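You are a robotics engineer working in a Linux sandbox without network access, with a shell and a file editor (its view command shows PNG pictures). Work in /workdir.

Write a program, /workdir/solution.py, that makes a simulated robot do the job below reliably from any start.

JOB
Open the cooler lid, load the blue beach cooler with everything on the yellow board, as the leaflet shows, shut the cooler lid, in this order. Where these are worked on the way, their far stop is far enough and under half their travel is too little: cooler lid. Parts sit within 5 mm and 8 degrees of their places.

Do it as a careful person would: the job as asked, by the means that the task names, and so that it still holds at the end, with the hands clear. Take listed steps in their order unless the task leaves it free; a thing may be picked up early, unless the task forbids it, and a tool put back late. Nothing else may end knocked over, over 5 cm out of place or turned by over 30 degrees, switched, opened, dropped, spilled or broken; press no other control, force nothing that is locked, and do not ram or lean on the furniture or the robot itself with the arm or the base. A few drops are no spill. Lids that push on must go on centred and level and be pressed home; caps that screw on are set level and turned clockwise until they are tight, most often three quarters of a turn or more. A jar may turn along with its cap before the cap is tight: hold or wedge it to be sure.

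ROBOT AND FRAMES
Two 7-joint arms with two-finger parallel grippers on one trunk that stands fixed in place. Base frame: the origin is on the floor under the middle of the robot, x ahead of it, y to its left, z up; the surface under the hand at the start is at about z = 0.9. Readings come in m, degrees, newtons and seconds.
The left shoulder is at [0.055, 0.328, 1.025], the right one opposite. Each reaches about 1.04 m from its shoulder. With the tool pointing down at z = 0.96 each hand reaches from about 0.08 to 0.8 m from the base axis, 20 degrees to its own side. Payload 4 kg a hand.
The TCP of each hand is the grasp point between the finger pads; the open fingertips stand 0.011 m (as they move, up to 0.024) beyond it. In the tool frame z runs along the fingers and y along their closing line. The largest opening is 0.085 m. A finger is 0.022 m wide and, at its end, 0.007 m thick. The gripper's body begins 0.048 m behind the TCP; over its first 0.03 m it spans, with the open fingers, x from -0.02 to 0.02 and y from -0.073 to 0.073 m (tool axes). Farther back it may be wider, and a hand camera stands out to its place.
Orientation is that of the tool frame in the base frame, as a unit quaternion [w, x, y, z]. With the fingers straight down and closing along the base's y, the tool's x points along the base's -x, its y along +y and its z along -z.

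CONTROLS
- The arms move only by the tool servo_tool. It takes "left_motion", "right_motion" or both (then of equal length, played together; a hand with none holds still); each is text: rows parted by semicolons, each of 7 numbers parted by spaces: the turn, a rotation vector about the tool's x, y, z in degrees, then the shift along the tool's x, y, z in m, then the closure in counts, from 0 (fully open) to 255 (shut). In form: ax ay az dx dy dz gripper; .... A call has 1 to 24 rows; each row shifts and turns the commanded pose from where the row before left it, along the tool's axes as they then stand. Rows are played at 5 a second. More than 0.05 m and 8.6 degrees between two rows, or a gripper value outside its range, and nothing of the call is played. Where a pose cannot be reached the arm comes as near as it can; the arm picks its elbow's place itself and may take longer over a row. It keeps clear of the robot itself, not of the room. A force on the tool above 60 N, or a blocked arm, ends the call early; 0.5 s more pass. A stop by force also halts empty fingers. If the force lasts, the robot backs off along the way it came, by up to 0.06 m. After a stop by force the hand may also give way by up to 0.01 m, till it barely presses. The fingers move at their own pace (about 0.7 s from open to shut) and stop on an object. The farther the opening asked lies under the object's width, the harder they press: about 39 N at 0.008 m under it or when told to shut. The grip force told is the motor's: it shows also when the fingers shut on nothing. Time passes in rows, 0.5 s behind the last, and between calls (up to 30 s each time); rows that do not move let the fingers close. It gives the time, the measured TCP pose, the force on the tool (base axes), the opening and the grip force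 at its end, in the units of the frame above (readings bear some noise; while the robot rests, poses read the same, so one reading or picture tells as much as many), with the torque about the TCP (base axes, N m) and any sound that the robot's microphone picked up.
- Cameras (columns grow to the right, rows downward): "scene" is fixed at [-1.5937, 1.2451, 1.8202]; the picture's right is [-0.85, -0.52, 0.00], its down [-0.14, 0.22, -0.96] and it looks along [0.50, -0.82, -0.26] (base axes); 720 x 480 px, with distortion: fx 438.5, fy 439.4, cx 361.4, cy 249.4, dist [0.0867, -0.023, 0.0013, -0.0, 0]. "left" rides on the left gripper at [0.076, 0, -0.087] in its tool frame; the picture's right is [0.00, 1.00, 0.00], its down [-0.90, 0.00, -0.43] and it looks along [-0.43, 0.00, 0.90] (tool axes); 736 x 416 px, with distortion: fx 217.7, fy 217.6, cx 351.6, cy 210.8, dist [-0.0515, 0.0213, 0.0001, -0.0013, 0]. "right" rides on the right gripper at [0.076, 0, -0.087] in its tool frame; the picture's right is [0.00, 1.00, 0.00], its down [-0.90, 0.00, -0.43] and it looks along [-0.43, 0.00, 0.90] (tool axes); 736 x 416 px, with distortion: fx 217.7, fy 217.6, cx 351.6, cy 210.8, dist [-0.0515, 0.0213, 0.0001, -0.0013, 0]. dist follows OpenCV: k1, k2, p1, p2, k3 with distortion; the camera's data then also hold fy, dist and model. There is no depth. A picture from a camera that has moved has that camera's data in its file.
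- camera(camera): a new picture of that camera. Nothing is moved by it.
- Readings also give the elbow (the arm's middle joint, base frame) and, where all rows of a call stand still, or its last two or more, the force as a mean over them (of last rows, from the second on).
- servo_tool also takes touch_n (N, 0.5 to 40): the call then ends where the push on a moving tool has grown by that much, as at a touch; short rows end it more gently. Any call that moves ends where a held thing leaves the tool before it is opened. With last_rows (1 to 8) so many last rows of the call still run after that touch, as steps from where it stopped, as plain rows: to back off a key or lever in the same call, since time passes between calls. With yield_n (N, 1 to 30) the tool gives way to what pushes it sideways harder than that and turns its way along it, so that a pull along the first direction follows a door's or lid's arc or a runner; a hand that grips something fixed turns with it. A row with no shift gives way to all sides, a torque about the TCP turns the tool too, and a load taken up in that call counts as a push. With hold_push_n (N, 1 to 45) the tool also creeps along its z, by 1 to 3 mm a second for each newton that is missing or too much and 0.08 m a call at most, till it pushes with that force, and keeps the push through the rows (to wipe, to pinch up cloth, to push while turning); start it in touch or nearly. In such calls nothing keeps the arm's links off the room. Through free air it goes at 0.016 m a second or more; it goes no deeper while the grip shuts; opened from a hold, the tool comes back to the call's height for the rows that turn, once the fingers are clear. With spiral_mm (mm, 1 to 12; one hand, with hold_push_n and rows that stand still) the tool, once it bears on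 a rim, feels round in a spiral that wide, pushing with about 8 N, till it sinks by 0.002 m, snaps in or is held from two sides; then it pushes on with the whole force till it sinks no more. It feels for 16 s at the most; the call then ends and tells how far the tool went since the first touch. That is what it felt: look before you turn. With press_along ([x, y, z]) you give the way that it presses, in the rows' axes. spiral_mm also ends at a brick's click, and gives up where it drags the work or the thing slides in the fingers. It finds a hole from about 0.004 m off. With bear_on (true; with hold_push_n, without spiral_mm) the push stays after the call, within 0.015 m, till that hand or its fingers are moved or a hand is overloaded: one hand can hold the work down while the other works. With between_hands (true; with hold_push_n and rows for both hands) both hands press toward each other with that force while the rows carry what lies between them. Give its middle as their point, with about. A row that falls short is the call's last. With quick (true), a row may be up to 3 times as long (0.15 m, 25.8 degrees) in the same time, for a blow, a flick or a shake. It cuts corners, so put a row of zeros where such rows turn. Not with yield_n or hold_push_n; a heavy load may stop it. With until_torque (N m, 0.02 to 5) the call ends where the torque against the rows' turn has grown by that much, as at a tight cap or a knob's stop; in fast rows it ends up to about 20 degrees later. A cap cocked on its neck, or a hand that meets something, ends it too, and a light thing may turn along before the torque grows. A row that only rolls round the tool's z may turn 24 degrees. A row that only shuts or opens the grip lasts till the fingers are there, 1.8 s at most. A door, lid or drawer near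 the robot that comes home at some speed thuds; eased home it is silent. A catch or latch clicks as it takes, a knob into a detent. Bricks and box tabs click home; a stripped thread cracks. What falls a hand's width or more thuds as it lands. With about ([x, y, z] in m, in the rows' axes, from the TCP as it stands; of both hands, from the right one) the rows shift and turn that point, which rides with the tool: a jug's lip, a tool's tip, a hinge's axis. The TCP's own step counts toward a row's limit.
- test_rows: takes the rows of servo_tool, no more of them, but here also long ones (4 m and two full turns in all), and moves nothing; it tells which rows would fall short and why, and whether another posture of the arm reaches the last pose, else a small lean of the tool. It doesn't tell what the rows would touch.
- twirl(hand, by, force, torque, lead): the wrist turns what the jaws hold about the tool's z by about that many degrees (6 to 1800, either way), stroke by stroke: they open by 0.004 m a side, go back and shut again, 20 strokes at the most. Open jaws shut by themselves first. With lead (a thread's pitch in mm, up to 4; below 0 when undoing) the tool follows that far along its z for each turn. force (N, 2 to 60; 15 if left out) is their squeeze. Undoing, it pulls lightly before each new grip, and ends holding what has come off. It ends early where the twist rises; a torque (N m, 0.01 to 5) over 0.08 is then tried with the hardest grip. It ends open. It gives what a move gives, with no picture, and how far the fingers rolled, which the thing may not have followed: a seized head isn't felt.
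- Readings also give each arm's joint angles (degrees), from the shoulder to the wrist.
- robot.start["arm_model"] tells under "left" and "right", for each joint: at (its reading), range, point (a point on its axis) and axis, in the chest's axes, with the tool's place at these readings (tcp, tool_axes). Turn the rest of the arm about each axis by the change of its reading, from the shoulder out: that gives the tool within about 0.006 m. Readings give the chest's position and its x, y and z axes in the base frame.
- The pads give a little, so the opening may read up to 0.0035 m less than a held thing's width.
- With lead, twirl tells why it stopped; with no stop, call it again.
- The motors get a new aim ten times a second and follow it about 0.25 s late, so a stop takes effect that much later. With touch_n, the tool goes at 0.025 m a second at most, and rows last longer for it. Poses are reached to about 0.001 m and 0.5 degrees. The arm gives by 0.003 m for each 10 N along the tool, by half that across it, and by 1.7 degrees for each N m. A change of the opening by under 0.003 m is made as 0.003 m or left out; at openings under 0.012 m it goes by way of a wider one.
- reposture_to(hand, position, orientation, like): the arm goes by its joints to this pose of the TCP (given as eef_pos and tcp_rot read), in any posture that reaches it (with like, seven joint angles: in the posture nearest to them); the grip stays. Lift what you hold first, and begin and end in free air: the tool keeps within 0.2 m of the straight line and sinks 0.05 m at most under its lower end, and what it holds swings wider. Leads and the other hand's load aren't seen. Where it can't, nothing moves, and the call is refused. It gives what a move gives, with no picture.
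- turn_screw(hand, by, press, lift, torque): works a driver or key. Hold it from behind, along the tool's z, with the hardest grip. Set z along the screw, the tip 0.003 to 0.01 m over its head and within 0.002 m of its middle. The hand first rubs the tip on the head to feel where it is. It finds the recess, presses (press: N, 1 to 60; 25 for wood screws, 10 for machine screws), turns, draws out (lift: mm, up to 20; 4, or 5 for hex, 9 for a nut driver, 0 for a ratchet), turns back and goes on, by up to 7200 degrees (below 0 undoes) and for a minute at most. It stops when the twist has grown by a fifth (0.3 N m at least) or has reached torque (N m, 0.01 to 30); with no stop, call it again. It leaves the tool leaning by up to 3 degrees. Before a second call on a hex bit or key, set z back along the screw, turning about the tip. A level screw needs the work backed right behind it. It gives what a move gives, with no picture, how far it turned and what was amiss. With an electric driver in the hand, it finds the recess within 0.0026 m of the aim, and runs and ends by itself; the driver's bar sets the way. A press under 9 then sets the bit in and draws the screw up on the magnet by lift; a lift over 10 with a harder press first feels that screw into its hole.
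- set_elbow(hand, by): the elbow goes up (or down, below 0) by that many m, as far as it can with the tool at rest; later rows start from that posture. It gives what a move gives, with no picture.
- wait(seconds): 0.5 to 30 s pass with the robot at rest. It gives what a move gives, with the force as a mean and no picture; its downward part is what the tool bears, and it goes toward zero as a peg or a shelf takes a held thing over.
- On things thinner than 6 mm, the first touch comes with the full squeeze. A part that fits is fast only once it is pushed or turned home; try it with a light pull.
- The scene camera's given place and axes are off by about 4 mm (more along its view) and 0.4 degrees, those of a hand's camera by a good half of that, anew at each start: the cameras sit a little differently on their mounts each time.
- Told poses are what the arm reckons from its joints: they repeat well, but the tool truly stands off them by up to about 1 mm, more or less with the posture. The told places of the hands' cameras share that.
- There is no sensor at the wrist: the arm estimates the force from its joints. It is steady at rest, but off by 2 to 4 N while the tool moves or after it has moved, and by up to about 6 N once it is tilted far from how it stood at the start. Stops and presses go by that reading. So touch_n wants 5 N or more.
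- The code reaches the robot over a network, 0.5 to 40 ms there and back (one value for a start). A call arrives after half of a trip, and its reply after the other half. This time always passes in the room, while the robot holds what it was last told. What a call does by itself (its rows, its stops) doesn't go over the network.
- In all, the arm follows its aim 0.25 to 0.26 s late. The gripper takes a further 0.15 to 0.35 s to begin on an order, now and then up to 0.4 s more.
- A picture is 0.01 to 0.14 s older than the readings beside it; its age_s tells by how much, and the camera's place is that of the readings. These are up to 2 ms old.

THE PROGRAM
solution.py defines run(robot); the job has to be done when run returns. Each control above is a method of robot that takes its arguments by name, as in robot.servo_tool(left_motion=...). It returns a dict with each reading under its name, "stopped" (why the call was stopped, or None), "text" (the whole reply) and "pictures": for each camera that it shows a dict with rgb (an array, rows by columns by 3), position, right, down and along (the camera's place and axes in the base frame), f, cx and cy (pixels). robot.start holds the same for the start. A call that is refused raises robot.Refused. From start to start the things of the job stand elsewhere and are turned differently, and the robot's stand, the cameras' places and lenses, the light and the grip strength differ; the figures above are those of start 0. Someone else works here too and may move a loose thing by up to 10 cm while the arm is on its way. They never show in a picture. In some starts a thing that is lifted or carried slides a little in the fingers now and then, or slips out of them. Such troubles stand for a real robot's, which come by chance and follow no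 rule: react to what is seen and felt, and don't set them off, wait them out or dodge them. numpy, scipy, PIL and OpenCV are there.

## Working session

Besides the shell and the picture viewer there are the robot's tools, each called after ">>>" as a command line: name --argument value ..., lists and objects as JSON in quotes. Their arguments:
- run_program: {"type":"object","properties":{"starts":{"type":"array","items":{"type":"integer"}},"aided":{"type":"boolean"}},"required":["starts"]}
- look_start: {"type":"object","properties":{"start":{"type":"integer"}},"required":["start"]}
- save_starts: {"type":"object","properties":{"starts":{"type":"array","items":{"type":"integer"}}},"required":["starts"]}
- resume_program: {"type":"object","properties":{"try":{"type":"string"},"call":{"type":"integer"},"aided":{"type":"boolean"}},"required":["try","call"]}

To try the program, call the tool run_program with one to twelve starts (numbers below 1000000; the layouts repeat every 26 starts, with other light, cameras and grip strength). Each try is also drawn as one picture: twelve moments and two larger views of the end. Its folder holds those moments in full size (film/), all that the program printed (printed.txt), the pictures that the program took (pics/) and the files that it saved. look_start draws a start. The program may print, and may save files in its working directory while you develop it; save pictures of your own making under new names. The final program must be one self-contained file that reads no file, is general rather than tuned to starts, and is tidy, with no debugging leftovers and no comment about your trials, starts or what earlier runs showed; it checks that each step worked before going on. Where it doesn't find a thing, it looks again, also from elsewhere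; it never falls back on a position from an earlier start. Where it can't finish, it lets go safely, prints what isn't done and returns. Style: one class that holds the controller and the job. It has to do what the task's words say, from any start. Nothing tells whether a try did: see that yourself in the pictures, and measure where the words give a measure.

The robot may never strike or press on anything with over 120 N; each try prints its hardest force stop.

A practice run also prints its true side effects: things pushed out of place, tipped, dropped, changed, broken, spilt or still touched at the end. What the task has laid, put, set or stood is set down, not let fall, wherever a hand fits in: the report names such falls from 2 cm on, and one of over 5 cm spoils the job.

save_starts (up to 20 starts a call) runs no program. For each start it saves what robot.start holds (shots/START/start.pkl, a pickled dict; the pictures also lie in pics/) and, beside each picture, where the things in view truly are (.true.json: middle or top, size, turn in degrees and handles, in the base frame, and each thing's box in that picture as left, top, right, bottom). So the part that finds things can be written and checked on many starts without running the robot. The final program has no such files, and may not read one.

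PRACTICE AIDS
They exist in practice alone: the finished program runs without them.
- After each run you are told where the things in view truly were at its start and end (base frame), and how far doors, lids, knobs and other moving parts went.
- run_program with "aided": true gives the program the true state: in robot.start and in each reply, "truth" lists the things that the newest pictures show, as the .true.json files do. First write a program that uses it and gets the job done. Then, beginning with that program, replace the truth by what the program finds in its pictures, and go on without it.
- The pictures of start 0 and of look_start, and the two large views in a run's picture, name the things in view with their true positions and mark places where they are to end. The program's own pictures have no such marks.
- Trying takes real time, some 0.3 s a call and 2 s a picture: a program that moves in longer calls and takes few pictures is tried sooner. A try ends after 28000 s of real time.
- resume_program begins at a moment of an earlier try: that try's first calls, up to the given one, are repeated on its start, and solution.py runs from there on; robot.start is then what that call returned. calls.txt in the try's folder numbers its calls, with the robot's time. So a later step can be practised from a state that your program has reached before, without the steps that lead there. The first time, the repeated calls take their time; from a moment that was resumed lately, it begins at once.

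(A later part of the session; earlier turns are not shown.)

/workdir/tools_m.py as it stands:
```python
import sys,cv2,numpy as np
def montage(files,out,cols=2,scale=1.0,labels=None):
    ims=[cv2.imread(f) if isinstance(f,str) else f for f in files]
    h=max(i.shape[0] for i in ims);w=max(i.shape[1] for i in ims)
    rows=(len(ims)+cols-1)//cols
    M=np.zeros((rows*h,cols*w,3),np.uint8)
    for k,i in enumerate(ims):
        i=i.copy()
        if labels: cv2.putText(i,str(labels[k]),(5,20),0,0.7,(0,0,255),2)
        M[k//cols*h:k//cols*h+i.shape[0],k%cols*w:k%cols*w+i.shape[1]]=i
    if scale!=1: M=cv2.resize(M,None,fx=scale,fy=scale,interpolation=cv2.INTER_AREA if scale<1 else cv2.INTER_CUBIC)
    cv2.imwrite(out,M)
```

View /workdir/v/m.png

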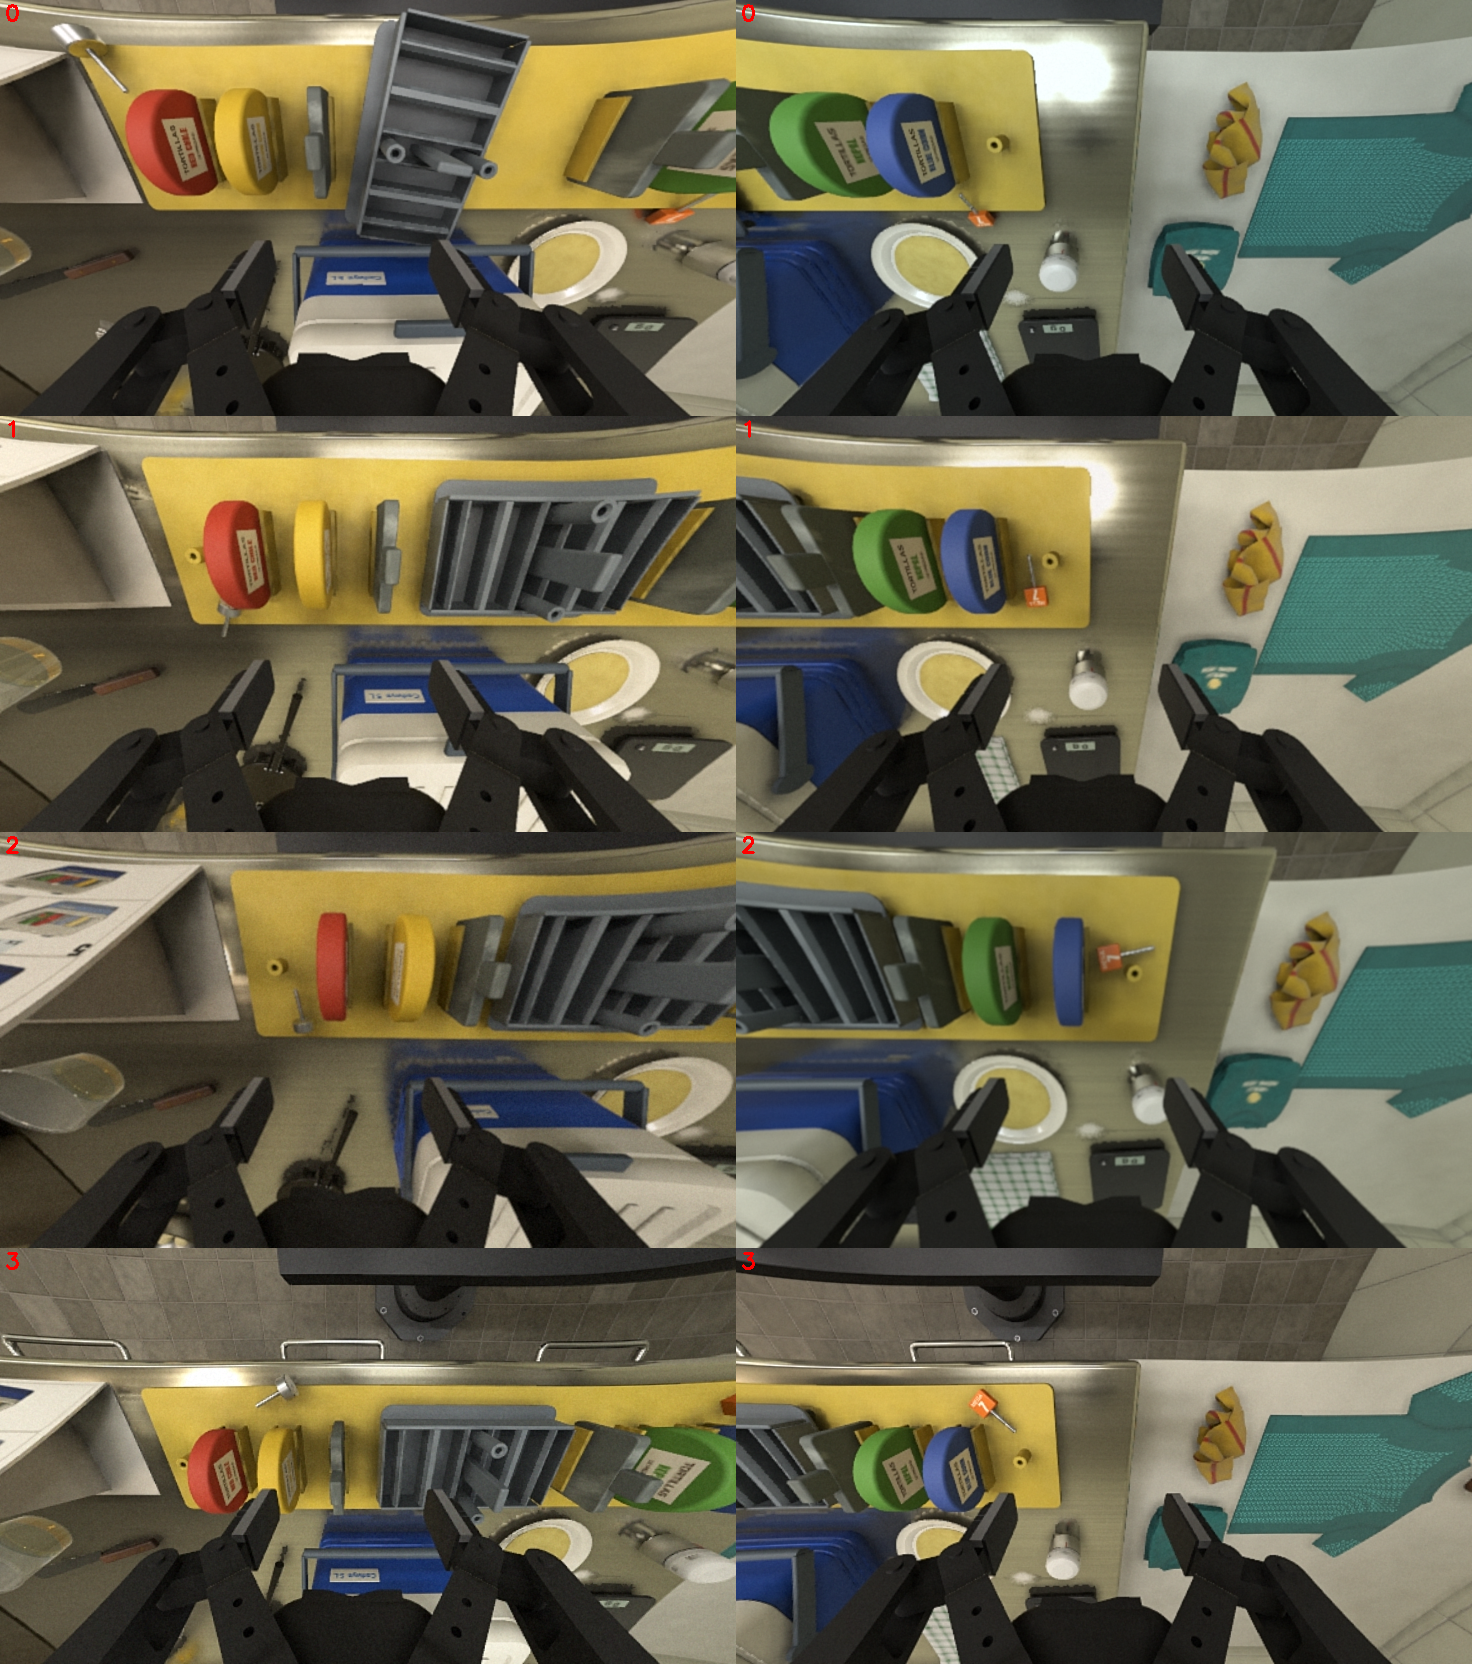

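```bash
cd /workdir && python3 -c "
import json,pickle
for s in list(range(28))+[52]:
    T={}
    for c in ['scene','right','left']:
        for t in json.load(open(f'shots/{s}/pics/000_{c}.true.json'))['things']:
            T[(t['name'],tuple(t['centre']))]=t
    st=pickle.load(open(f'shots/{s}/start.pkl','rb'))
    print('---',s,st['left_eef_pos'],st['right_eef_pos'],st['chest position'],st['pictures']['scene']['position'])
    if s<3:
      for k,t in sorted(T.items()):
        print('  ',{a:b for a,b in t.items() if a!='box'})
    else:
      print('   '+' | '.join(f\"{t['name'][:12]} {t['centre']} {t.get('yaw','')} {t.get('tilt','')}\" for k,t in sorted(T.items()) if t['name'] in ('beach cooler','cooler insert','dial thermometer','table marker','yellow parts board')))
"
```

```text
--- 0 [0.3736, 0.3355, 1.1295] [0.3745, -0.3359, 1.1297] [-0.0002, -0.0001, 1.0247] [-1.5937  1.2451  1.8202]
   {'name': 'beach cooler', 'centre': [0.605, -0.255, 0.982], 'size': [0.288, 0.208, 0.165], 'yaw': -90.0, 'tilt': 0, 'foot_top_z': [0.9, 1.065]}
   {'name': 'blue tortilla pack', 'centre': [0.34, 0.145, 0.965], 'size': [0.026, 0.115, 0.106], 'yaw': -90.0, 'tilt': 0, 'foot_top_z': [0.912, 1.018]}
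   {'name': 'cooler handle', 'centre': [0.507, -0.255, 1.0], 'handles': [[0.47, -0.255, 0.985]], 'moves': 'turns', 'axis': [0.0, -1.0, 0.0], 'pivot': [0.605, -0.255, 1.04], 'now': 112.0, 'shut_open': [112.0, 0.0]}
   {'name': 'cooler insert', 'centre': [0.35, -0.246, 0.973], 'size': [0.245, 0.165, 0.122], 'yaw': 170.0, 'tilt': 0, 'foot_top_z': [0.912, 1.034]}
   {'name': 'cooler lid', 'centre': [0.603, -0.255, 1.078], 'handles': [[0.489, -0.255, 1.079]], 'moves': 'turns', 'axis': [0.0, 1.0, 0.0], 'pivot': [0.712, -0.255, 1.066], 'now': -0.0, 'shut_open': [0.0, 108.0]}
   {'name': 'dial', 'centre': [0.54, 0.29, 0.948], 'moves': 'turns', 'axis': [0.0, 0.0, -1.0], 'pivot': [0.54, 0.29, 0.939], 'now': 0.0, 'shut_open': [0.0, 355.0]}
   {'name': 'dial thermometer', 'centre': [0.258, -0.612, 0.928], 'size': [0.032, 0.032, 0.058], 'yaw': -63.0, 'tilt': 90, 'foot_top_z': [0.912, 0.944]}
   {'name': 'green tortilla pack', 'centre': [0.34, 0.065, 0.965], 'size': [0.026, 0.115, 0.106], 'yaw': -90.0, 'tilt': 0, 'foot_top_z': [0.912, 1.018]}
   {'name': 'kitchen timer', 'centre': [0.54, 0.29, 0.917], 'size': [0.062, 0.062, 0.034], 'yaw': -100.0, 'tilt': 0, 'foot_top_z': [0.9, 0.934]}
   {'name': 'middle drawer', 'centre': [0.369, -0.368, 0.754], 'handles': [[0.174, -0.369, 0.785]], 'moves': 'slides', 'axis': [-1.0, 0.0, 0.0], 'now': 0.0, 'shut_open': [0.0, 0.38]}
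   {'name': 'red tortilla pack', 'centre': [0.34, -0.525, 0.965], 'size': [0.026, 0.115, 0.106], 'yaw': -90.0, 'tilt': 0, 'foot_top_z': [0.912, 1.018]}
   {'name': 'table marker', 'centre': [0.438, 0.163, 0.922], 'size': [0.03, 0.012, 0.072], 'yaw': 99.0, 'tilt': 115, 'foot_top_z': [0.9, 0.944]}
   {'name': 'warming stone', 'centre': [0.34, -0.37, 0.965], 'size': [0.014, 0.114, 0.106], 'yaw': -90.0, 'tilt': 0, 'foot_top_z': [0.912, 1.018]}
   {'name': 'warming stone', 'centre': [0.34, -0.01, 0.965], 'size': [0.014, 0.114, 0.106], 'yaw': -90.0, 'tilt': 0, 'foot_top_z': [0.912, 1.018]}
   {'name': 'yellow parts board', 'centre': [0.34, -0.19, 0.922], 'size': [0.92, 0.21, 0.044], 'yaw': -90.0, 'tilt': 0, 'foot_top_z': [0.9, 0.944]}
   {'name': 'yellow tortilla pack', 'centre': [0.34, -0.445, 0.965], 'size': [0.026, 0.115, 0.106], 'yaw': -90.0, 'tilt': 0, 'foot_top_z': [0.912, 1.018]}
--- 1 [0.3745, 0.3351, 1.1301] [0.3733, -0.3349, 1.129] [0.0, 0.0001, 1.0248] [ 0.0255 -0.0183  1.5104]
   {'name': 'beach cooler', 'centre': [0.605, -0.205, 0.982], 'size': [0.288, 0.208, 0.165], 'yaw': -90.0, 'tilt': 0, 'foot_top_z': [0.9, 1.065]}
   {'name': 'blue tortilla pack', 'centre': [0.338, 0.217, 0.965], 'size': [0.026, 0.115, 0.106], 'yaw': -90.0, 'tilt': 0, 'foot_top_z': [0.912, 1.018]}
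   {'name': 'cooler handle', 'centre': [0.507, -0.205, 1.0], 'handles': [[0.47, -0.205, 0.985]], 'moves': 'turns', 'axis': [0.0, -1.0, 0.0], 'pivot': [0.605, -0.205, 1.04], 'now': 112.0, 'shut_open': [112.0, 0.0]}
   {'name': 'cooler insert', 'centre': [0.337, -0.118, 0.973], 'size': [0.245, 0.165, 0.122], 'yaw': -90.0, 'tilt': 0, 'foot_top_z': [0.912, 1.034]}
   {'name': 'cooler lid', 'centre': [0.603, -0.205, 1.078], 'handles': [[0.489, -0.205, 1.079]], 'moves': 'turns', 'axis': [0.0, 1.0, 0.0], 'pivot': [0.712, -0.205, 1.066], 'now': -0.0, 'shut_open': [0.0, 108.0]}
   {'name': 'dial', 'centre': [0.54, 0.34, 0.948], 'moves': 'turns', 'axis': [0.0, 0.0, -1.0], 'pivot': [0.54, 0.34, 0.939], 'now': 0.0, 'shut_open': [0.0, 355.0]}
   {'name': 'dial thermometer', 'centre': [0.426, -0.515, 0.928], 'size': [0.032, 0.032, 0.058], 'yaw': -116.0, 'tilt': 90, 'foot_top_z': [0.912, 0.944]}
   {'name': 'green tortilla pack', 'centre': [0.338, 0.137, 0.965], 'size': [0.026, 0.115, 0.106], 'yaw': -90.0, 'tilt': 0, 'foot_top_z': [0.912, 1.018]}
   {'name': 'kitchen timer', 'centre': [0.54, 0.34, 0.917], 'size': [0.062, 0.062, 0.034], 'yaw': -100.0, 'tilt': 0, 'foot_top_z': [0.9, 0.934]}
   {'name': 'press lever', 'centre': [0.659, -0.459, 0.939], 'handles': [[0.608, -0.441, 0.929]], 'moves': 'turns', 'axis': [-0.34, -0.94, 0.0], 'pivot': [0.744, -0.49, 0.951], 'now': 183.0, 'shut_open': [0.0, 183.0]}
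   {'name': 'red tortilla pack', 'centre': [0.336, -0.453, 0.965], 'size': [0.026, 0.115, 0.106], 'yaw': -90.0, 'tilt': 0, 'foot_top_z': [0.912, 1.018]}
   {'name': 'table marker', 'centre': [0.368, 0.264, 0.918], 'size': [0.03, 0.012, 0.072], 'yaw': 95.0, 'tilt': 90, 'foot_top_z': [0.912, 0.924]}
   {'name': 'warming stone', 'centre': [0.336, -0.298, 0.965], 'size': [0.014, 0.114, 0.106], 'yaw': -90.0, 'tilt': 0, 'foot_top_z': [0.912, 1.018]}
   {'name': 'warming stone', 'centre': [0.337, 0.062, 0.965], 'size': [0.014, 0.114, 0.106], 'yaw': -90.0, 'tilt': 0, 'foot_top_z': [0.912, 1.018]}
   {'name': 'yellow parts board', 'centre': [0.337, -0.118, 0.922], 'size': [0.92, 0.21, 0.044], 'yaw': -90.0, 'tilt': 0, 'foot_top_z': [0.9, 0.944]}
   {'name': 'yellow tortilla pack', 'centre': [0.336, -0.373, 0.965], 'size': [0.026, 0.115, 0.106], 'yaw': -90.0, 'tilt': 0, 'foot_top_z': [0.912, 1.018]}
--- 2 [0.3739, 0.3352, 1.1296] [0.3739, -0.3355, 1.1295] [0.0, 0.0, 1.0247] [-1.9008 -2.9463  2.0704]
   {'name': 'blue tortilla pack', 'centre': [0.337, 0.318, 0.965], 'size': [0.026, 0.115, 0.106], 'yaw': -91.0, 'tilt': 0, 'foot_top_z': [0.912, 1.018]}
   {'name': 'cooler handle', 'centre': [0.507, -0.105, 1.0], 'handles': [[0.47, -0.105, 0.985]], 'moves': 'turns', 'axis': [0.0, -1.0, 0.0], 'pivot': [0.605, -0.105, 1.04], 'now': 112.0, 'shut_open': [112.0, 0.0]}
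   {'name': 'cooler insert', 'centre': [0.333, -0.017, 0.973], 'size': [0.245, 0.165, 0.122], 'yaw': -91.0, 'tilt': 0, 'foot_top_z': [0.912, 1.034]}
   {'name': 'cooler lid', 'centre': [0.603, -0.105, 1.078], 'handles': [[0.489, -0.105, 1.079]], 'moves': 'turns', 'axis': [0.0, 1.0, 0.0], 'pivot': [0.712, -0.105, 1.066], 'now': -0.0, 'shut_open': [0.0, 108.0]}
   {'name': 'dial', 'centre': [0.54, 0.44, 0.948], 'moves': 'turns', 'axis': [0.0, 0.0, -1.0], 'pivot': [0.54, 0.44, 0.939], 'now': 0.0, 'shut_open': [0.0, 355.0]}
   {'name': 'dial thermometer', 'centre': [0.385, -0.404, 0.928], 'size': [0.032, 0.032, 0.058], 'yaw': 98.0, 'tilt': 90, 'foot_top_z': [0.912, 0.944]}
   {'name': 'green tortilla pack', 'centre': [0.336, 0.238, 0.965], 'size': [0.026, 0.115, 0.106], 'yaw': -91.0, 'tilt': 0, 'foot_top_z': [0.912, 1.018]}
   {'name': 'kitchen timer', 'centre': [0.54, 0.44, 0.917], 'size': [0.062, 0.062, 0.034], 'yaw': -100.0, 'tilt': 0, 'foot_top_z': [0.9, 0.934]}
   {'name': 'press lever', 'centre': [0.659, -0.359, 0.939], 'handles': [[0.608, -0.341, 0.929]], 'moves': 'turns', 'axis': [-0.34, -0.94, 0.0], 'pivot': [0.744, -0.39, 0.951], 'now': 183.0, 'shut_open': [0.0, 183.0]}
   {'name': 'red tortilla pack', 'centre': [0.329, -0.352, 0.965], 'size': [0.026, 0.115, 0.106], 'yaw': -91.0, 'tilt': 0, 'foot_top_z': [0.912, 1.018]}
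   {'name': 'table marker', 'centre': [0.317, 0.385, 0.918], 'size': [0.03, 0.012, 0.072], 'yaw': 13.0, 'tilt': 90, 'foot_top_z': [0.912, 0.924]}
   {'name': 'tortilla', 'centre': [0.565, 0.2, 0.906], 'corners': [[0.633, 0.179, 0.906], [0.586, 0.267, 0.906], [0.5, 0.23, 0.906], [0.536, 0.138, 0.906]], 'top_z': 0.906, 'own_corners': [[0.618, 0.155, 0.906], [0.61, 0.253, 0.906], [0.511, 0.245, 0.906], [0.52, 0.146, 0.906]], 'lies_open': 1.0}
   {'name': 'warming stone', 'centre': [0.331, -0.197, 0.965], 'size': [0.014, 0.114, 0.106], 'yaw': -91.0, 'tilt': 0, 'foot_top_z': [0.912, 1.018]}
   {'name': 'warming stone', 'centre': [0.335, 0.163, 0.965], 'size': [0.014, 0.114, 0.106], 'yaw': -91.0, 'tilt': 0, 'foot_top_z': [0.912, 1.018]}
   {'name': 'white plate', 'centre': [0.565, 0.2, 0.91], 'size': [0.2, 0.2, 0.019], 'yaw': -90.0, 'tilt': 0, 'foot_top_z': [0.9, 0.919]}
   {'name': 'yellow tortilla pack', 'centre': [0.33, -0.272, 0.965], 'size': [0.026, 0.115, 0.106], 'yaw': -91.0, 'tilt': 0, 'foot_top_z': [0.912, 1.018]}
--- 3 [0.3741, 0.3359, 1.1292] [0.3734, -0.3359, 1.1292] [0.0002, -0.0001, 1.0249] [-1.5273 -3.3415  1.6411]
   beach cooler [0.705, -0.255, 0.982] -90.0 0 | cooler inser [0.437, -0.173, 0.973] -90.0 0 | dial thermom [0.345, -0.439, 0.928] -152.0 90 | table marker [0.371, 0.205, 0.918] -46.0 90 | yellow parts [0.437, -0.173, 0.922] -90.0 0
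--- 4 [0.3741, 0.3351, 1.1291] [0.3736, -0.3357, 1.1291] [-0.0002, -0.0001, 1.0247] [-1.3934 -2.8146  2.0553]
   beach cooler [0.655, -0.205, 0.982] -90.0 0 | cooler inser [0.379, -0.138, 0.973] -90.0 0 | dial thermom [0.467, -0.466, 0.928] -175.0 90 | table marker [0.286, 0.166, 0.918] 35.0 90 | yellow parts [0.379, -0.138, 0.922] -90.0 0
--- 5 [0.3739, 0.3349, 1.1295] [0.3738, -0.3349, 1.1295] [-0.0, -0.0001, 1.0249] [-1.1695  0.9653  2.2195]
   cooler inser [0.395, -0.018, 0.973] 88.0 0 | dial thermom [0.434, -0.411, 0.928] 15.0 90 | table marker [0.318, 0.419, 0.918] 135.0 90
--- 6 [0.3737, 0.3354, 1.1295] [0.3739, -0.3356, 1.1293] [0.0001, -0.0001, 1.0247] [-1.5051 -2.271   2.1908]
   beach cooler [0.605, -0.205, 0.982] -90.0 0 | cooler inser [0.324, -0.159, 0.973] 92.0 0 | dial thermom [0.247, -0.479, 0.928] -22.0 90 | table marker [0.4, 0.283, 0.918] 87.0 90 | yellow parts [0.34, -0.14, 0.922] -90.0 0
--- 7 [0.3737, 0.3353, 1.1293] [0.3738, -0.3353, 1.1295] [0.0001, 0.0002, 1.0248] [-1.1812  0.8614  2.2849]
   cooler inser [0.336, -0.012, 0.973] -169.0 0 | dial thermom [0.263, -0.43, 0.928] -153.0 90 | table marker [0.234, 0.331, 0.923] -58.0 112
--- 8 [0.3738, 0.336, 1.1295] [0.3733, -0.3349, 1.1291] [0.0001, 0.0002, 1.0247] [-1.2433 -2.3762  2.2201]
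   beach cooler [0.655, -0.205, 0.982] -90.0 0 | cooler inser [0.383, -0.144, 0.973] -89.0 0 | dial thermom [0.38, -0.581, 0.928] -60.0 90 | table marker [0.463, 0.293, 0.918] 14.0 90 | yellow parts [0.383, -0.144, 0.922] -89.0 0
--- 9 [0.374, 0.3351, 1.13] [0.3739, -0.3351, 1.1296] [-0.0001, -0.0001, 1.0248] [-0.8722 -3.4767  1.9554]
   beach cooler [0.705, -0.255, 0.982] -90.0 0 | cooler inser [0.416, -0.183, 0.973] 95.0 0 | table marker [0.355, 0.265, 0.918] -75.0 90 | yellow parts [0.434, -0.168, 0.922] -90.0 0
--- 10 [0.374, 0.3349, 1.1293] [0.3738, -0.3354, 1.1292] [-0.0001, 0.0, 1.0248] [-0.7274  1.1223  1.9099]
   beach cooler [0.605, -0.205, 0.982] -90.0 0 | cooler inser [0.341, -0.147, 0.973] -90.0 0 | dial thermom [0.387, -0.559, 0.928] -62.0 90 | table marker [0.42, 0.225, 0.918] -163.0 90 | yellow parts [0.341, -0.147, 0.922] -90.0 0
--- 11 [0.3736, 0.3353, 1.1294] [0.3736, -0.3355, 1.1295] [0.0, 0.0, 1.025] [-1.1678  0.8943  2.281 ]
   cooler inser [0.332, -0.055, 0.973] -90.0 0 | dial thermom [0.414, -0.483, 0.928] 2.0 90 | table marker [0.28, 0.378, 0.918] 78.0 90
--- 12 [0.3729, 0.3351, 1.1294] [0.3739, -0.3357, 1.1296] [-0.0, 0.0, 1.025] [-1.8089  0.626   1.7927]
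   beach cooler [0.655, -0.155, 0.982] -90.0 0 | cooler inser [0.38, -0.1, 0.973] -83.0 0 | dial thermom [0.48, -0.403, 0.928] -5.0 90 | table marker [0.47, 0.192, 0.918] 6.0 90 | yellow parts [0.389, -0.075, 0.922] -89.0 0
--- 13 [0.3737, 0.3361, 1.1291] [0.3733, -0.3359, 1.1287] [-0.0001, 0.0001, 1.0247] [-1.0254  0.9787  2.2232]
   cooler inser [0.324, -0.047, 0.973] -90.0 0 | dial thermom [0.37, -0.46, 0.928] 62.0 90 | table marker [0.413, 0.363, 0.918] -124.0 90
--- 14 [0.3742, 0.3356, 1.1295] [0.3738, -0.3351, 1.1293] [0.0002, 0.0001, 1.0246] [-1.2432 -2.5638  1.8845]
   beach cooler [0.605, -0.205, 0.982] -90.0 0 | cooler inser [0.333, -0.151, 0.973] -89.0 0 | dial thermom [0.243, -0.59, 0.916] -101.0 90 | table marker [0.417, 0.161, 0.918] 7.0 90 | yellow parts [0.333, -0.151, 0.922] -89.0 0
--- 15 [0.3736, 0.3353, 1.1293] [0.3735, -0.3347, 1.1293] [-0.0001, -0.0, 1.0247] [-1.7855 -2.7265  1.7492]
   beach cooler [0.605, -0.205, 0.982] -90.0 0 | cooler inser [0.343, -0.153, 0.973] -90.0 0 | dial thermom [0.312, -0.532, 0.928] 96.0 90 | table marker [0.309, 0.265, 0.918] -25.0 90 | yellow parts [0.343, -0.153, 0.922] -90.0 0
--- 16 [0.3739, 0.3344, 1.1296] [0.3735, -0.3351, 1.1294] [-0.0001, 0.0002, 1.0248] [-1.324   0.7269  2.3144]
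   beach cooler [0.605, -0.205, 0.982] -90.0 0 | cooler inser [0.307, -0.138, 0.973] 106.0 0 | dial thermom [0.425, -0.4, 0.928] -30.0 90 | table marker [0.242, 0.108, 0.918] 153.0 90 | yellow parts [0.329, -0.153, 0.922] -90.0 0
--- 17 [0.3738, 0.3352, 1.1296] [0.3736, -0.3358, 1.1293] [-0.0001, -0.0001, 1.0246] [ 0.0266 -0.0053  1.5091]
   cooler inser [0.328, -0.04, 0.973] -89.0 0 | dial thermom [0.241, -0.195, 0.928] 106.0 90 | table marker [0.417, 0.218, 0.918] -176.0 90
--- 18 [0.3739, 0.3355, 1.13] [0.3737, -0.3354, 1.1294] [-0.0001, -0.0001, 1.0248] [-1.4444  0.9648  1.9341]
   cooler inser [0.327, 0.009, 0.973] -113.0 0 | dial thermom [0.246, -0.414, 0.928] 32.0 90 | table marker [0.367, 0.393, 0.918] -79.0 90
--- 19 [0.3738, 0.3354, 1.129] [0.3738, -0.3356, 1.1288] [-0.0, -0.0001, 1.0249] [ 0.024  -0.0216  1.5092]
   beach cooler [0.605, -0.205, 0.982] -90.0 0 | cooler inser [0.348, -0.164, 0.973] 170.0 0 | dial thermom [0.402, -0.546, 0.928] 116.0 90 | table marker [0.444, 0.184, 0.918] -59.0 90 | yellow parts [0.354, -0.116, 0.922] -89.0 0
--- 20 [0.3745, 0.335, 1.1296] [0.3748, -0.3356, 1.1294] [-0.0001, 0.0, 1.0247] [-0.5815 -2.6866  2.0379]
   beach cooler [0.705, -0.255, 0.982] -90.0 0 | cooler inser [0.428, -0.187, 0.973] -90.0 0 | dial thermom [0.463, -0.622, 0.928] 95.0 90 | table marker [0.515, 0.136, 0.918] -139.0 90 | yellow parts [0.428, -0.187, 0.922] -90.0 0
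--- 21 [0.3736, 0.3357, 1.1294] [0.3732, -0.3352, 1.1291] [0.0001, -0.0001, 1.0249] [-1.583   0.5992  2.2008]
   beach cooler [0.655, -0.205, 0.982] -90.0 0 | cooler inser [0.412, -0.137, 0.967] -179.0 3 | dial thermom [0.324, -0.521, 0.928] 141.0 90 | table marker [0.476, -0.006, 0.918] 158.0 90 | yellow parts [0.388, -0.11, 0.922] -88.0 0
--- 22 [0.3733, 0.3358, 1.1295] [0.3736, -0.3354, 1.1295] [0.0001, -0.0001, 1.025] [-1.2195  1.0691  1.9585]
   cooler inser [0.311, -0.017, 0.973] 93.0 0 | dial thermom [0.238, -0.429, 0.928] -126.0 90 | table marker [0.383, 0.389, 0.918] -153.0 90
--- 23 [0.3737, 0.3356, 1.1296] [0.3736, -0.3354, 1.1298] [0.0001, -0.0, 1.0249] [-1.3001 -3.195   2.1486]
   cooler inser [0.382, -0.029, 0.973] -91.0 0 | dial thermom [0.329, -0.435, 0.928] 70.0 90 | table marker [0.291, 0.171, 0.918] 135.0 90 | yellow parts [0.382, -0.029, 0.922] -91.0 0
--- 24 [0.3737, 0.3354, 1.1294] [0.3731, -0.3353, 1.129] [-0.0001, -0.0, 1.025] [-1.4324  0.6536  2.3313]
   beach cooler [0.605, -0.205, 0.982] -90.0 0 | cooler inser [0.345, -0.107, 0.972] 1.0 5 | dial thermom [0.299, -0.249, 0.928] -114.0 90 | table marker [0.329, 0.252, 0.918] -105.0 90 | yellow parts [0.335, -0.134, 0.922] -91.0 0
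--- 25 [0.3743, 0.3348, 1.1293] [0.3732, -0.335, 1.1293] [-0.0001, 0.0001, 1.0249] [-1.8949 -2.4447  1.9481]
   cooler inser [0.337, 0.02, 0.973] -89.0 0 | dial thermom [0.414, -0.378, 0.928] 146.0 90 | table marker [0.235, 0.233, 0.923] 141.0 108
--- 26 [0.3734, 0.3351, 1.1289] [0.3742, -0.3353, 1.1293] [-0.0001, -0.0002, 1.0249] [-1.8174 -2.2598  1.8339]
   beach cooler [0.605, -0.255, 0.982] -90.0 0 | cooler inser [0.35, -0.246, 0.973] 170.0 0 | dial thermom [0.258, -0.612, 0.928] -63.0 90 | table marker [0.438, 0.163, 0.922] 99.0 115 | yellow parts [0.34, -0.19, 0.922] -90.0 0
--- 27 [0.3741, 0.335, 1.1301] [0.3737, -0.3353, 1.1293] [-0.0, 0.0, 1.0247] [ 0.027  -0.0151  1.5117]
   beach cooler [0.605, -0.205, 0.982] -90.0 0 | cooler inser [0.337, -0.118, 0.973] -90.0 0 | dial thermom [0.426, -0.515, 0.928] -116.0 90 | table marker [0.368, 0.264, 0.918] 95.0 90 | yellow parts [0.337, -0.118, 0.922] -90.0 0
--- 52 [0.3745, 0.3354, 1.1297] [0.3737, -0.3356, 1.1292] [0.0001, 0.0002, 1.0247] [-1.8812 -2.1313  1.9692]
   beach cooler [0.605, -0.255, 0.982] -90.0 0 | cooler inser [0.35, -0.246, 0.973] 170.0 0 | dial thermom [0.258, -0.612, 0.928] -63.0 90 | table marker [0.438, 0.163, 0.922] 99.0 115 | yellow parts [0.34, -0.19, 0.922] -90.0 0
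```

>>> look_start --start 1

```text
time_s: 0.0
left_eef_pos: [0.3745, 0.3351, 1.1301]
left_tcp_rot: [0.002, 0.004, 1.0, 0.0]
left_force: [0.0, 0.0, 0.0]
left_wrist_torque: [0.0, 0.0, 0.0]
left_gripper_width: 0.0851
left_finger_force: 0.0
left_joint angles: [-108.6, -20.1, -77.9, 89.8, -19.8, 94.2, -149.7]
left_elbow: [0.098, 0.1839, 1.4179]
right_eef_pos: [0.3733, -0.3349, 1.129]
right_tcp_rot: [0.0, -0.002, 1.0, -0.002]
right_force: [0.0, 0.0, 0.0]
right_wrist_torque: [0.0, 0.0, 0.0]
right_gripper_width: 0.0851
right_finger_force: 0.0
right_joint angles: [104.3, -27.6, 70.0, 93.0, 26.1, 96.5, 146.8]
right_elbow: [0.116, -0.511, 1.4011]
chest position: [0.0, 0.0001, 1.0248]
chest axes: [[1.0, 0.0, 0.0], [0.0, 1.0, 0.0], [0.0, 0.0, 1.0]]
head pan, tilt: [-12.7, 43.3]
pictures: runs/003_start1/pics/000_scene.png, runs/003_start1/pics/000_right.png, runs/003_start1/pics/000_left.png
```

```bash
cd /workdir && python3 -c "
from tools_m import *
fs=[];l=[]
for s in range(0,12):
    fs.append(f'shots/{s}/pics/000_scene.png');l.append(s)
montage(fs,'v/m.png',3,0.9,l)
"
```

```text
(no output)
```

View /workdir/v/m.png

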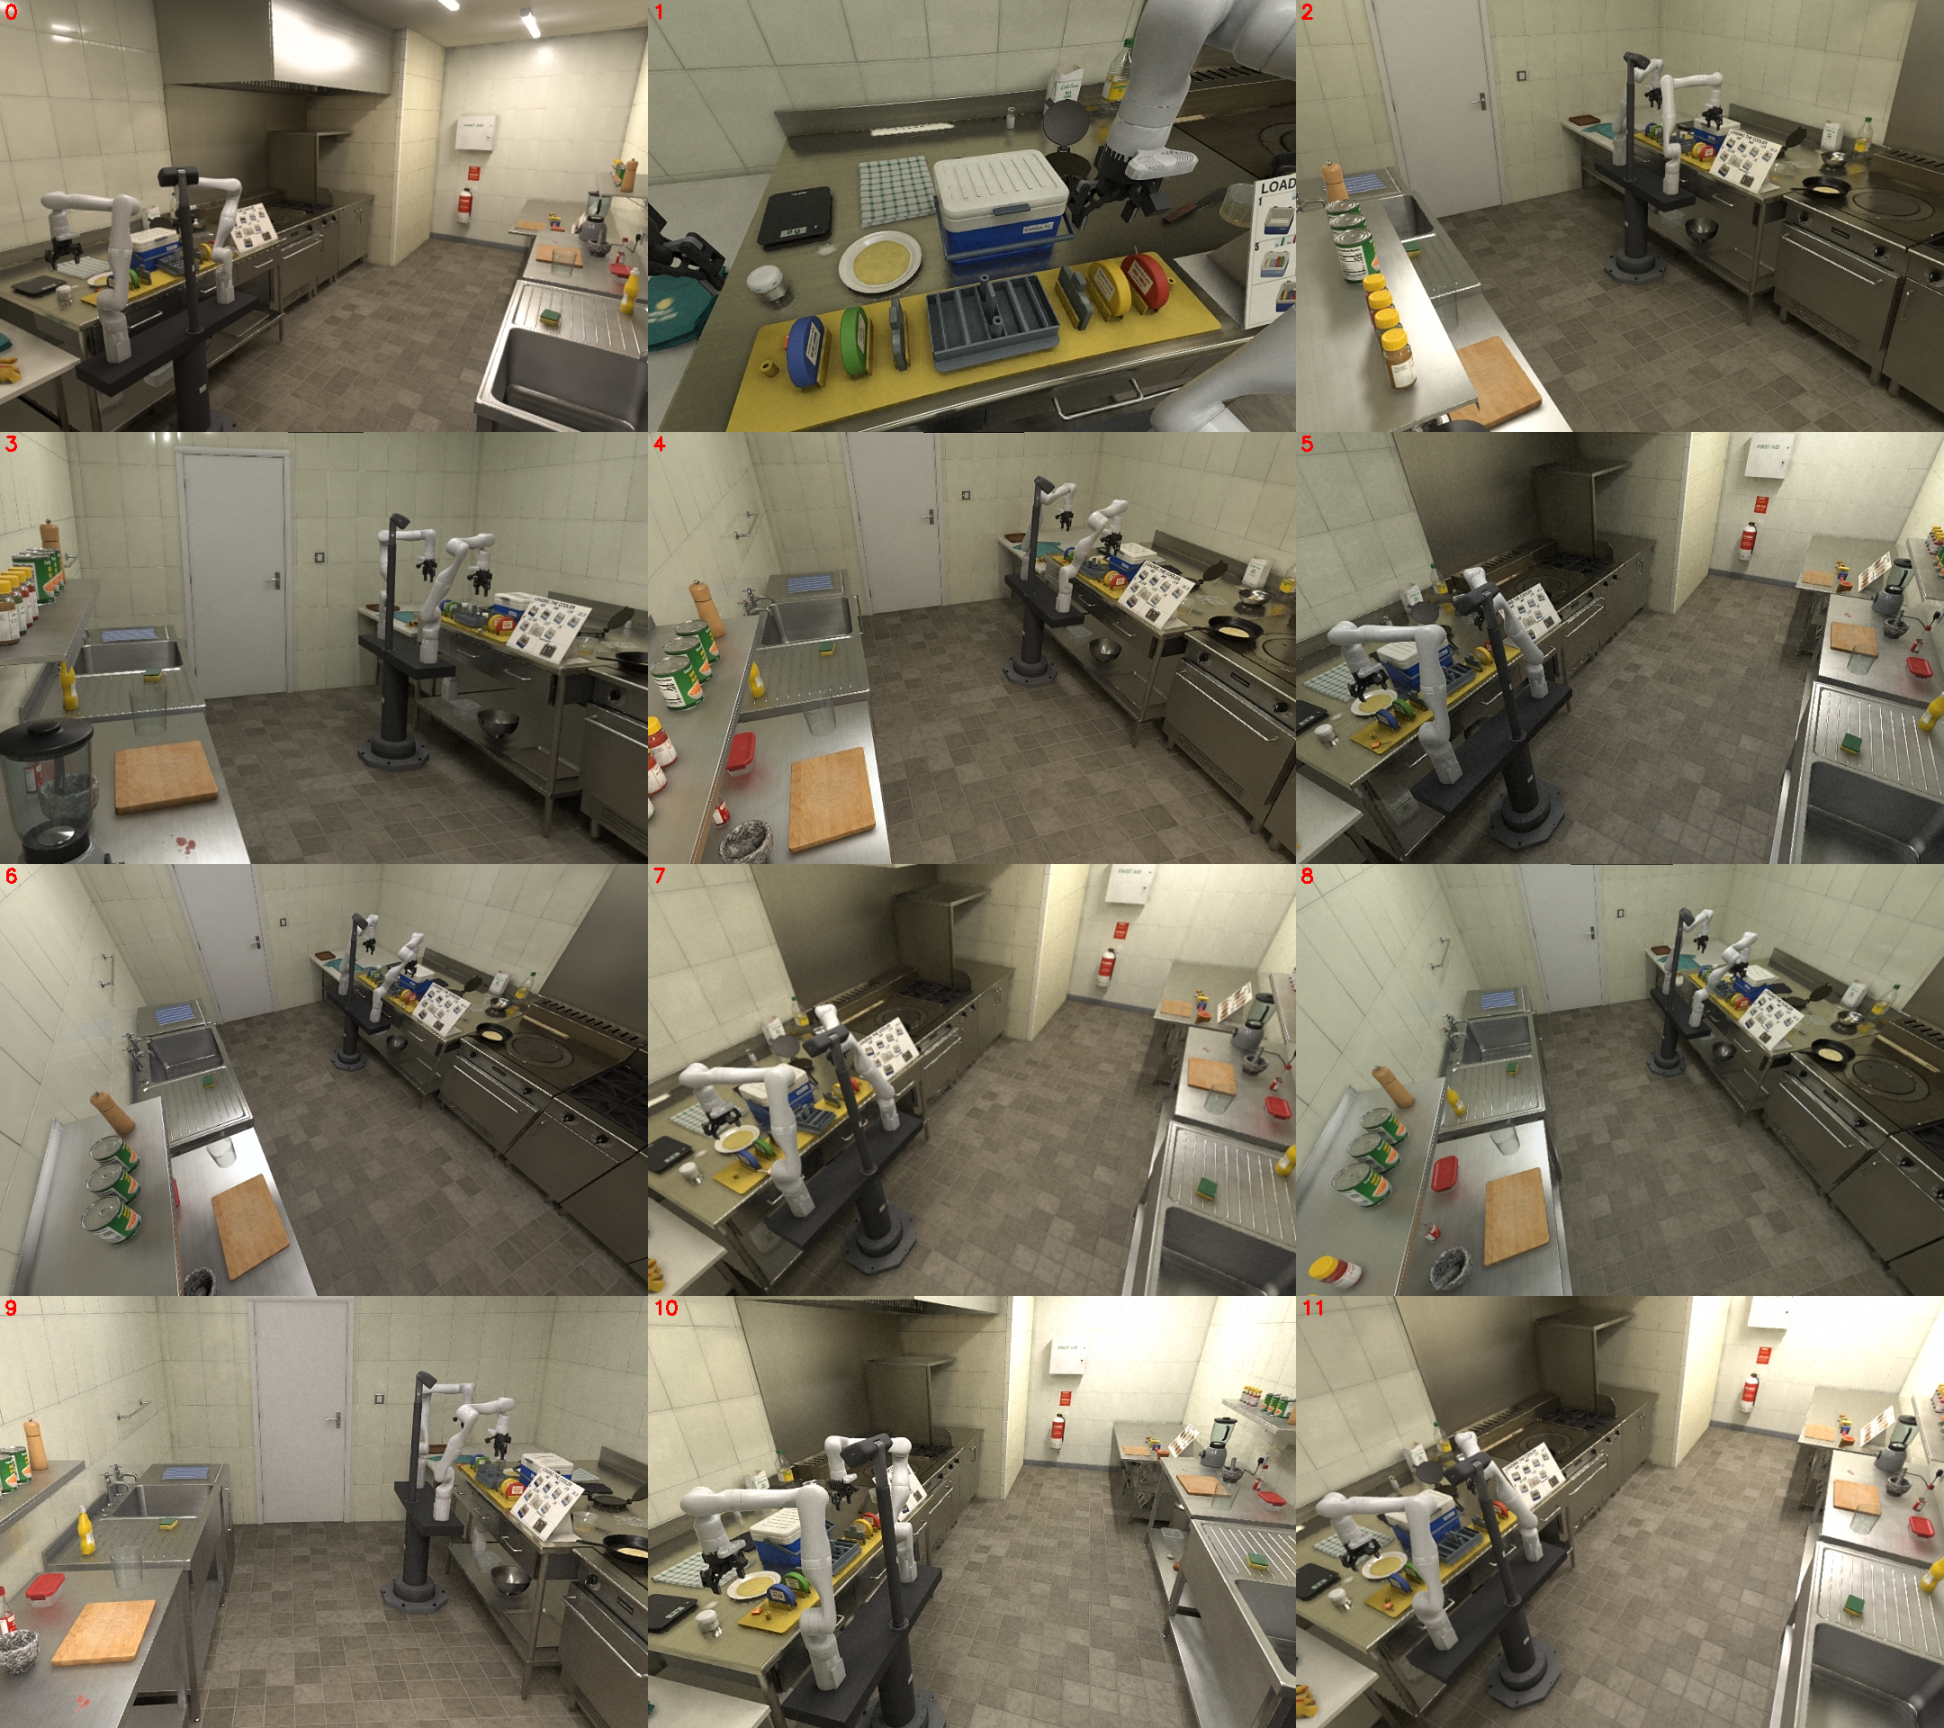

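```bash
cd /workdir && python3 -c "
from tools_m import *
montage(['runs/003_start1/pics/000_scene.png'],'v/m.png',1,2)
montage(['shots/1/pics/000_scene.png'],'v/m2.png',1,2.5)
"; ls -R runs
```

```text
runs:
003_start1

runs/003_start1:
pics

runs/003_start1/pics:
000_left.json
000_left.png
000_right.json
000_right.png
000_scene.json
000_scene.png
```

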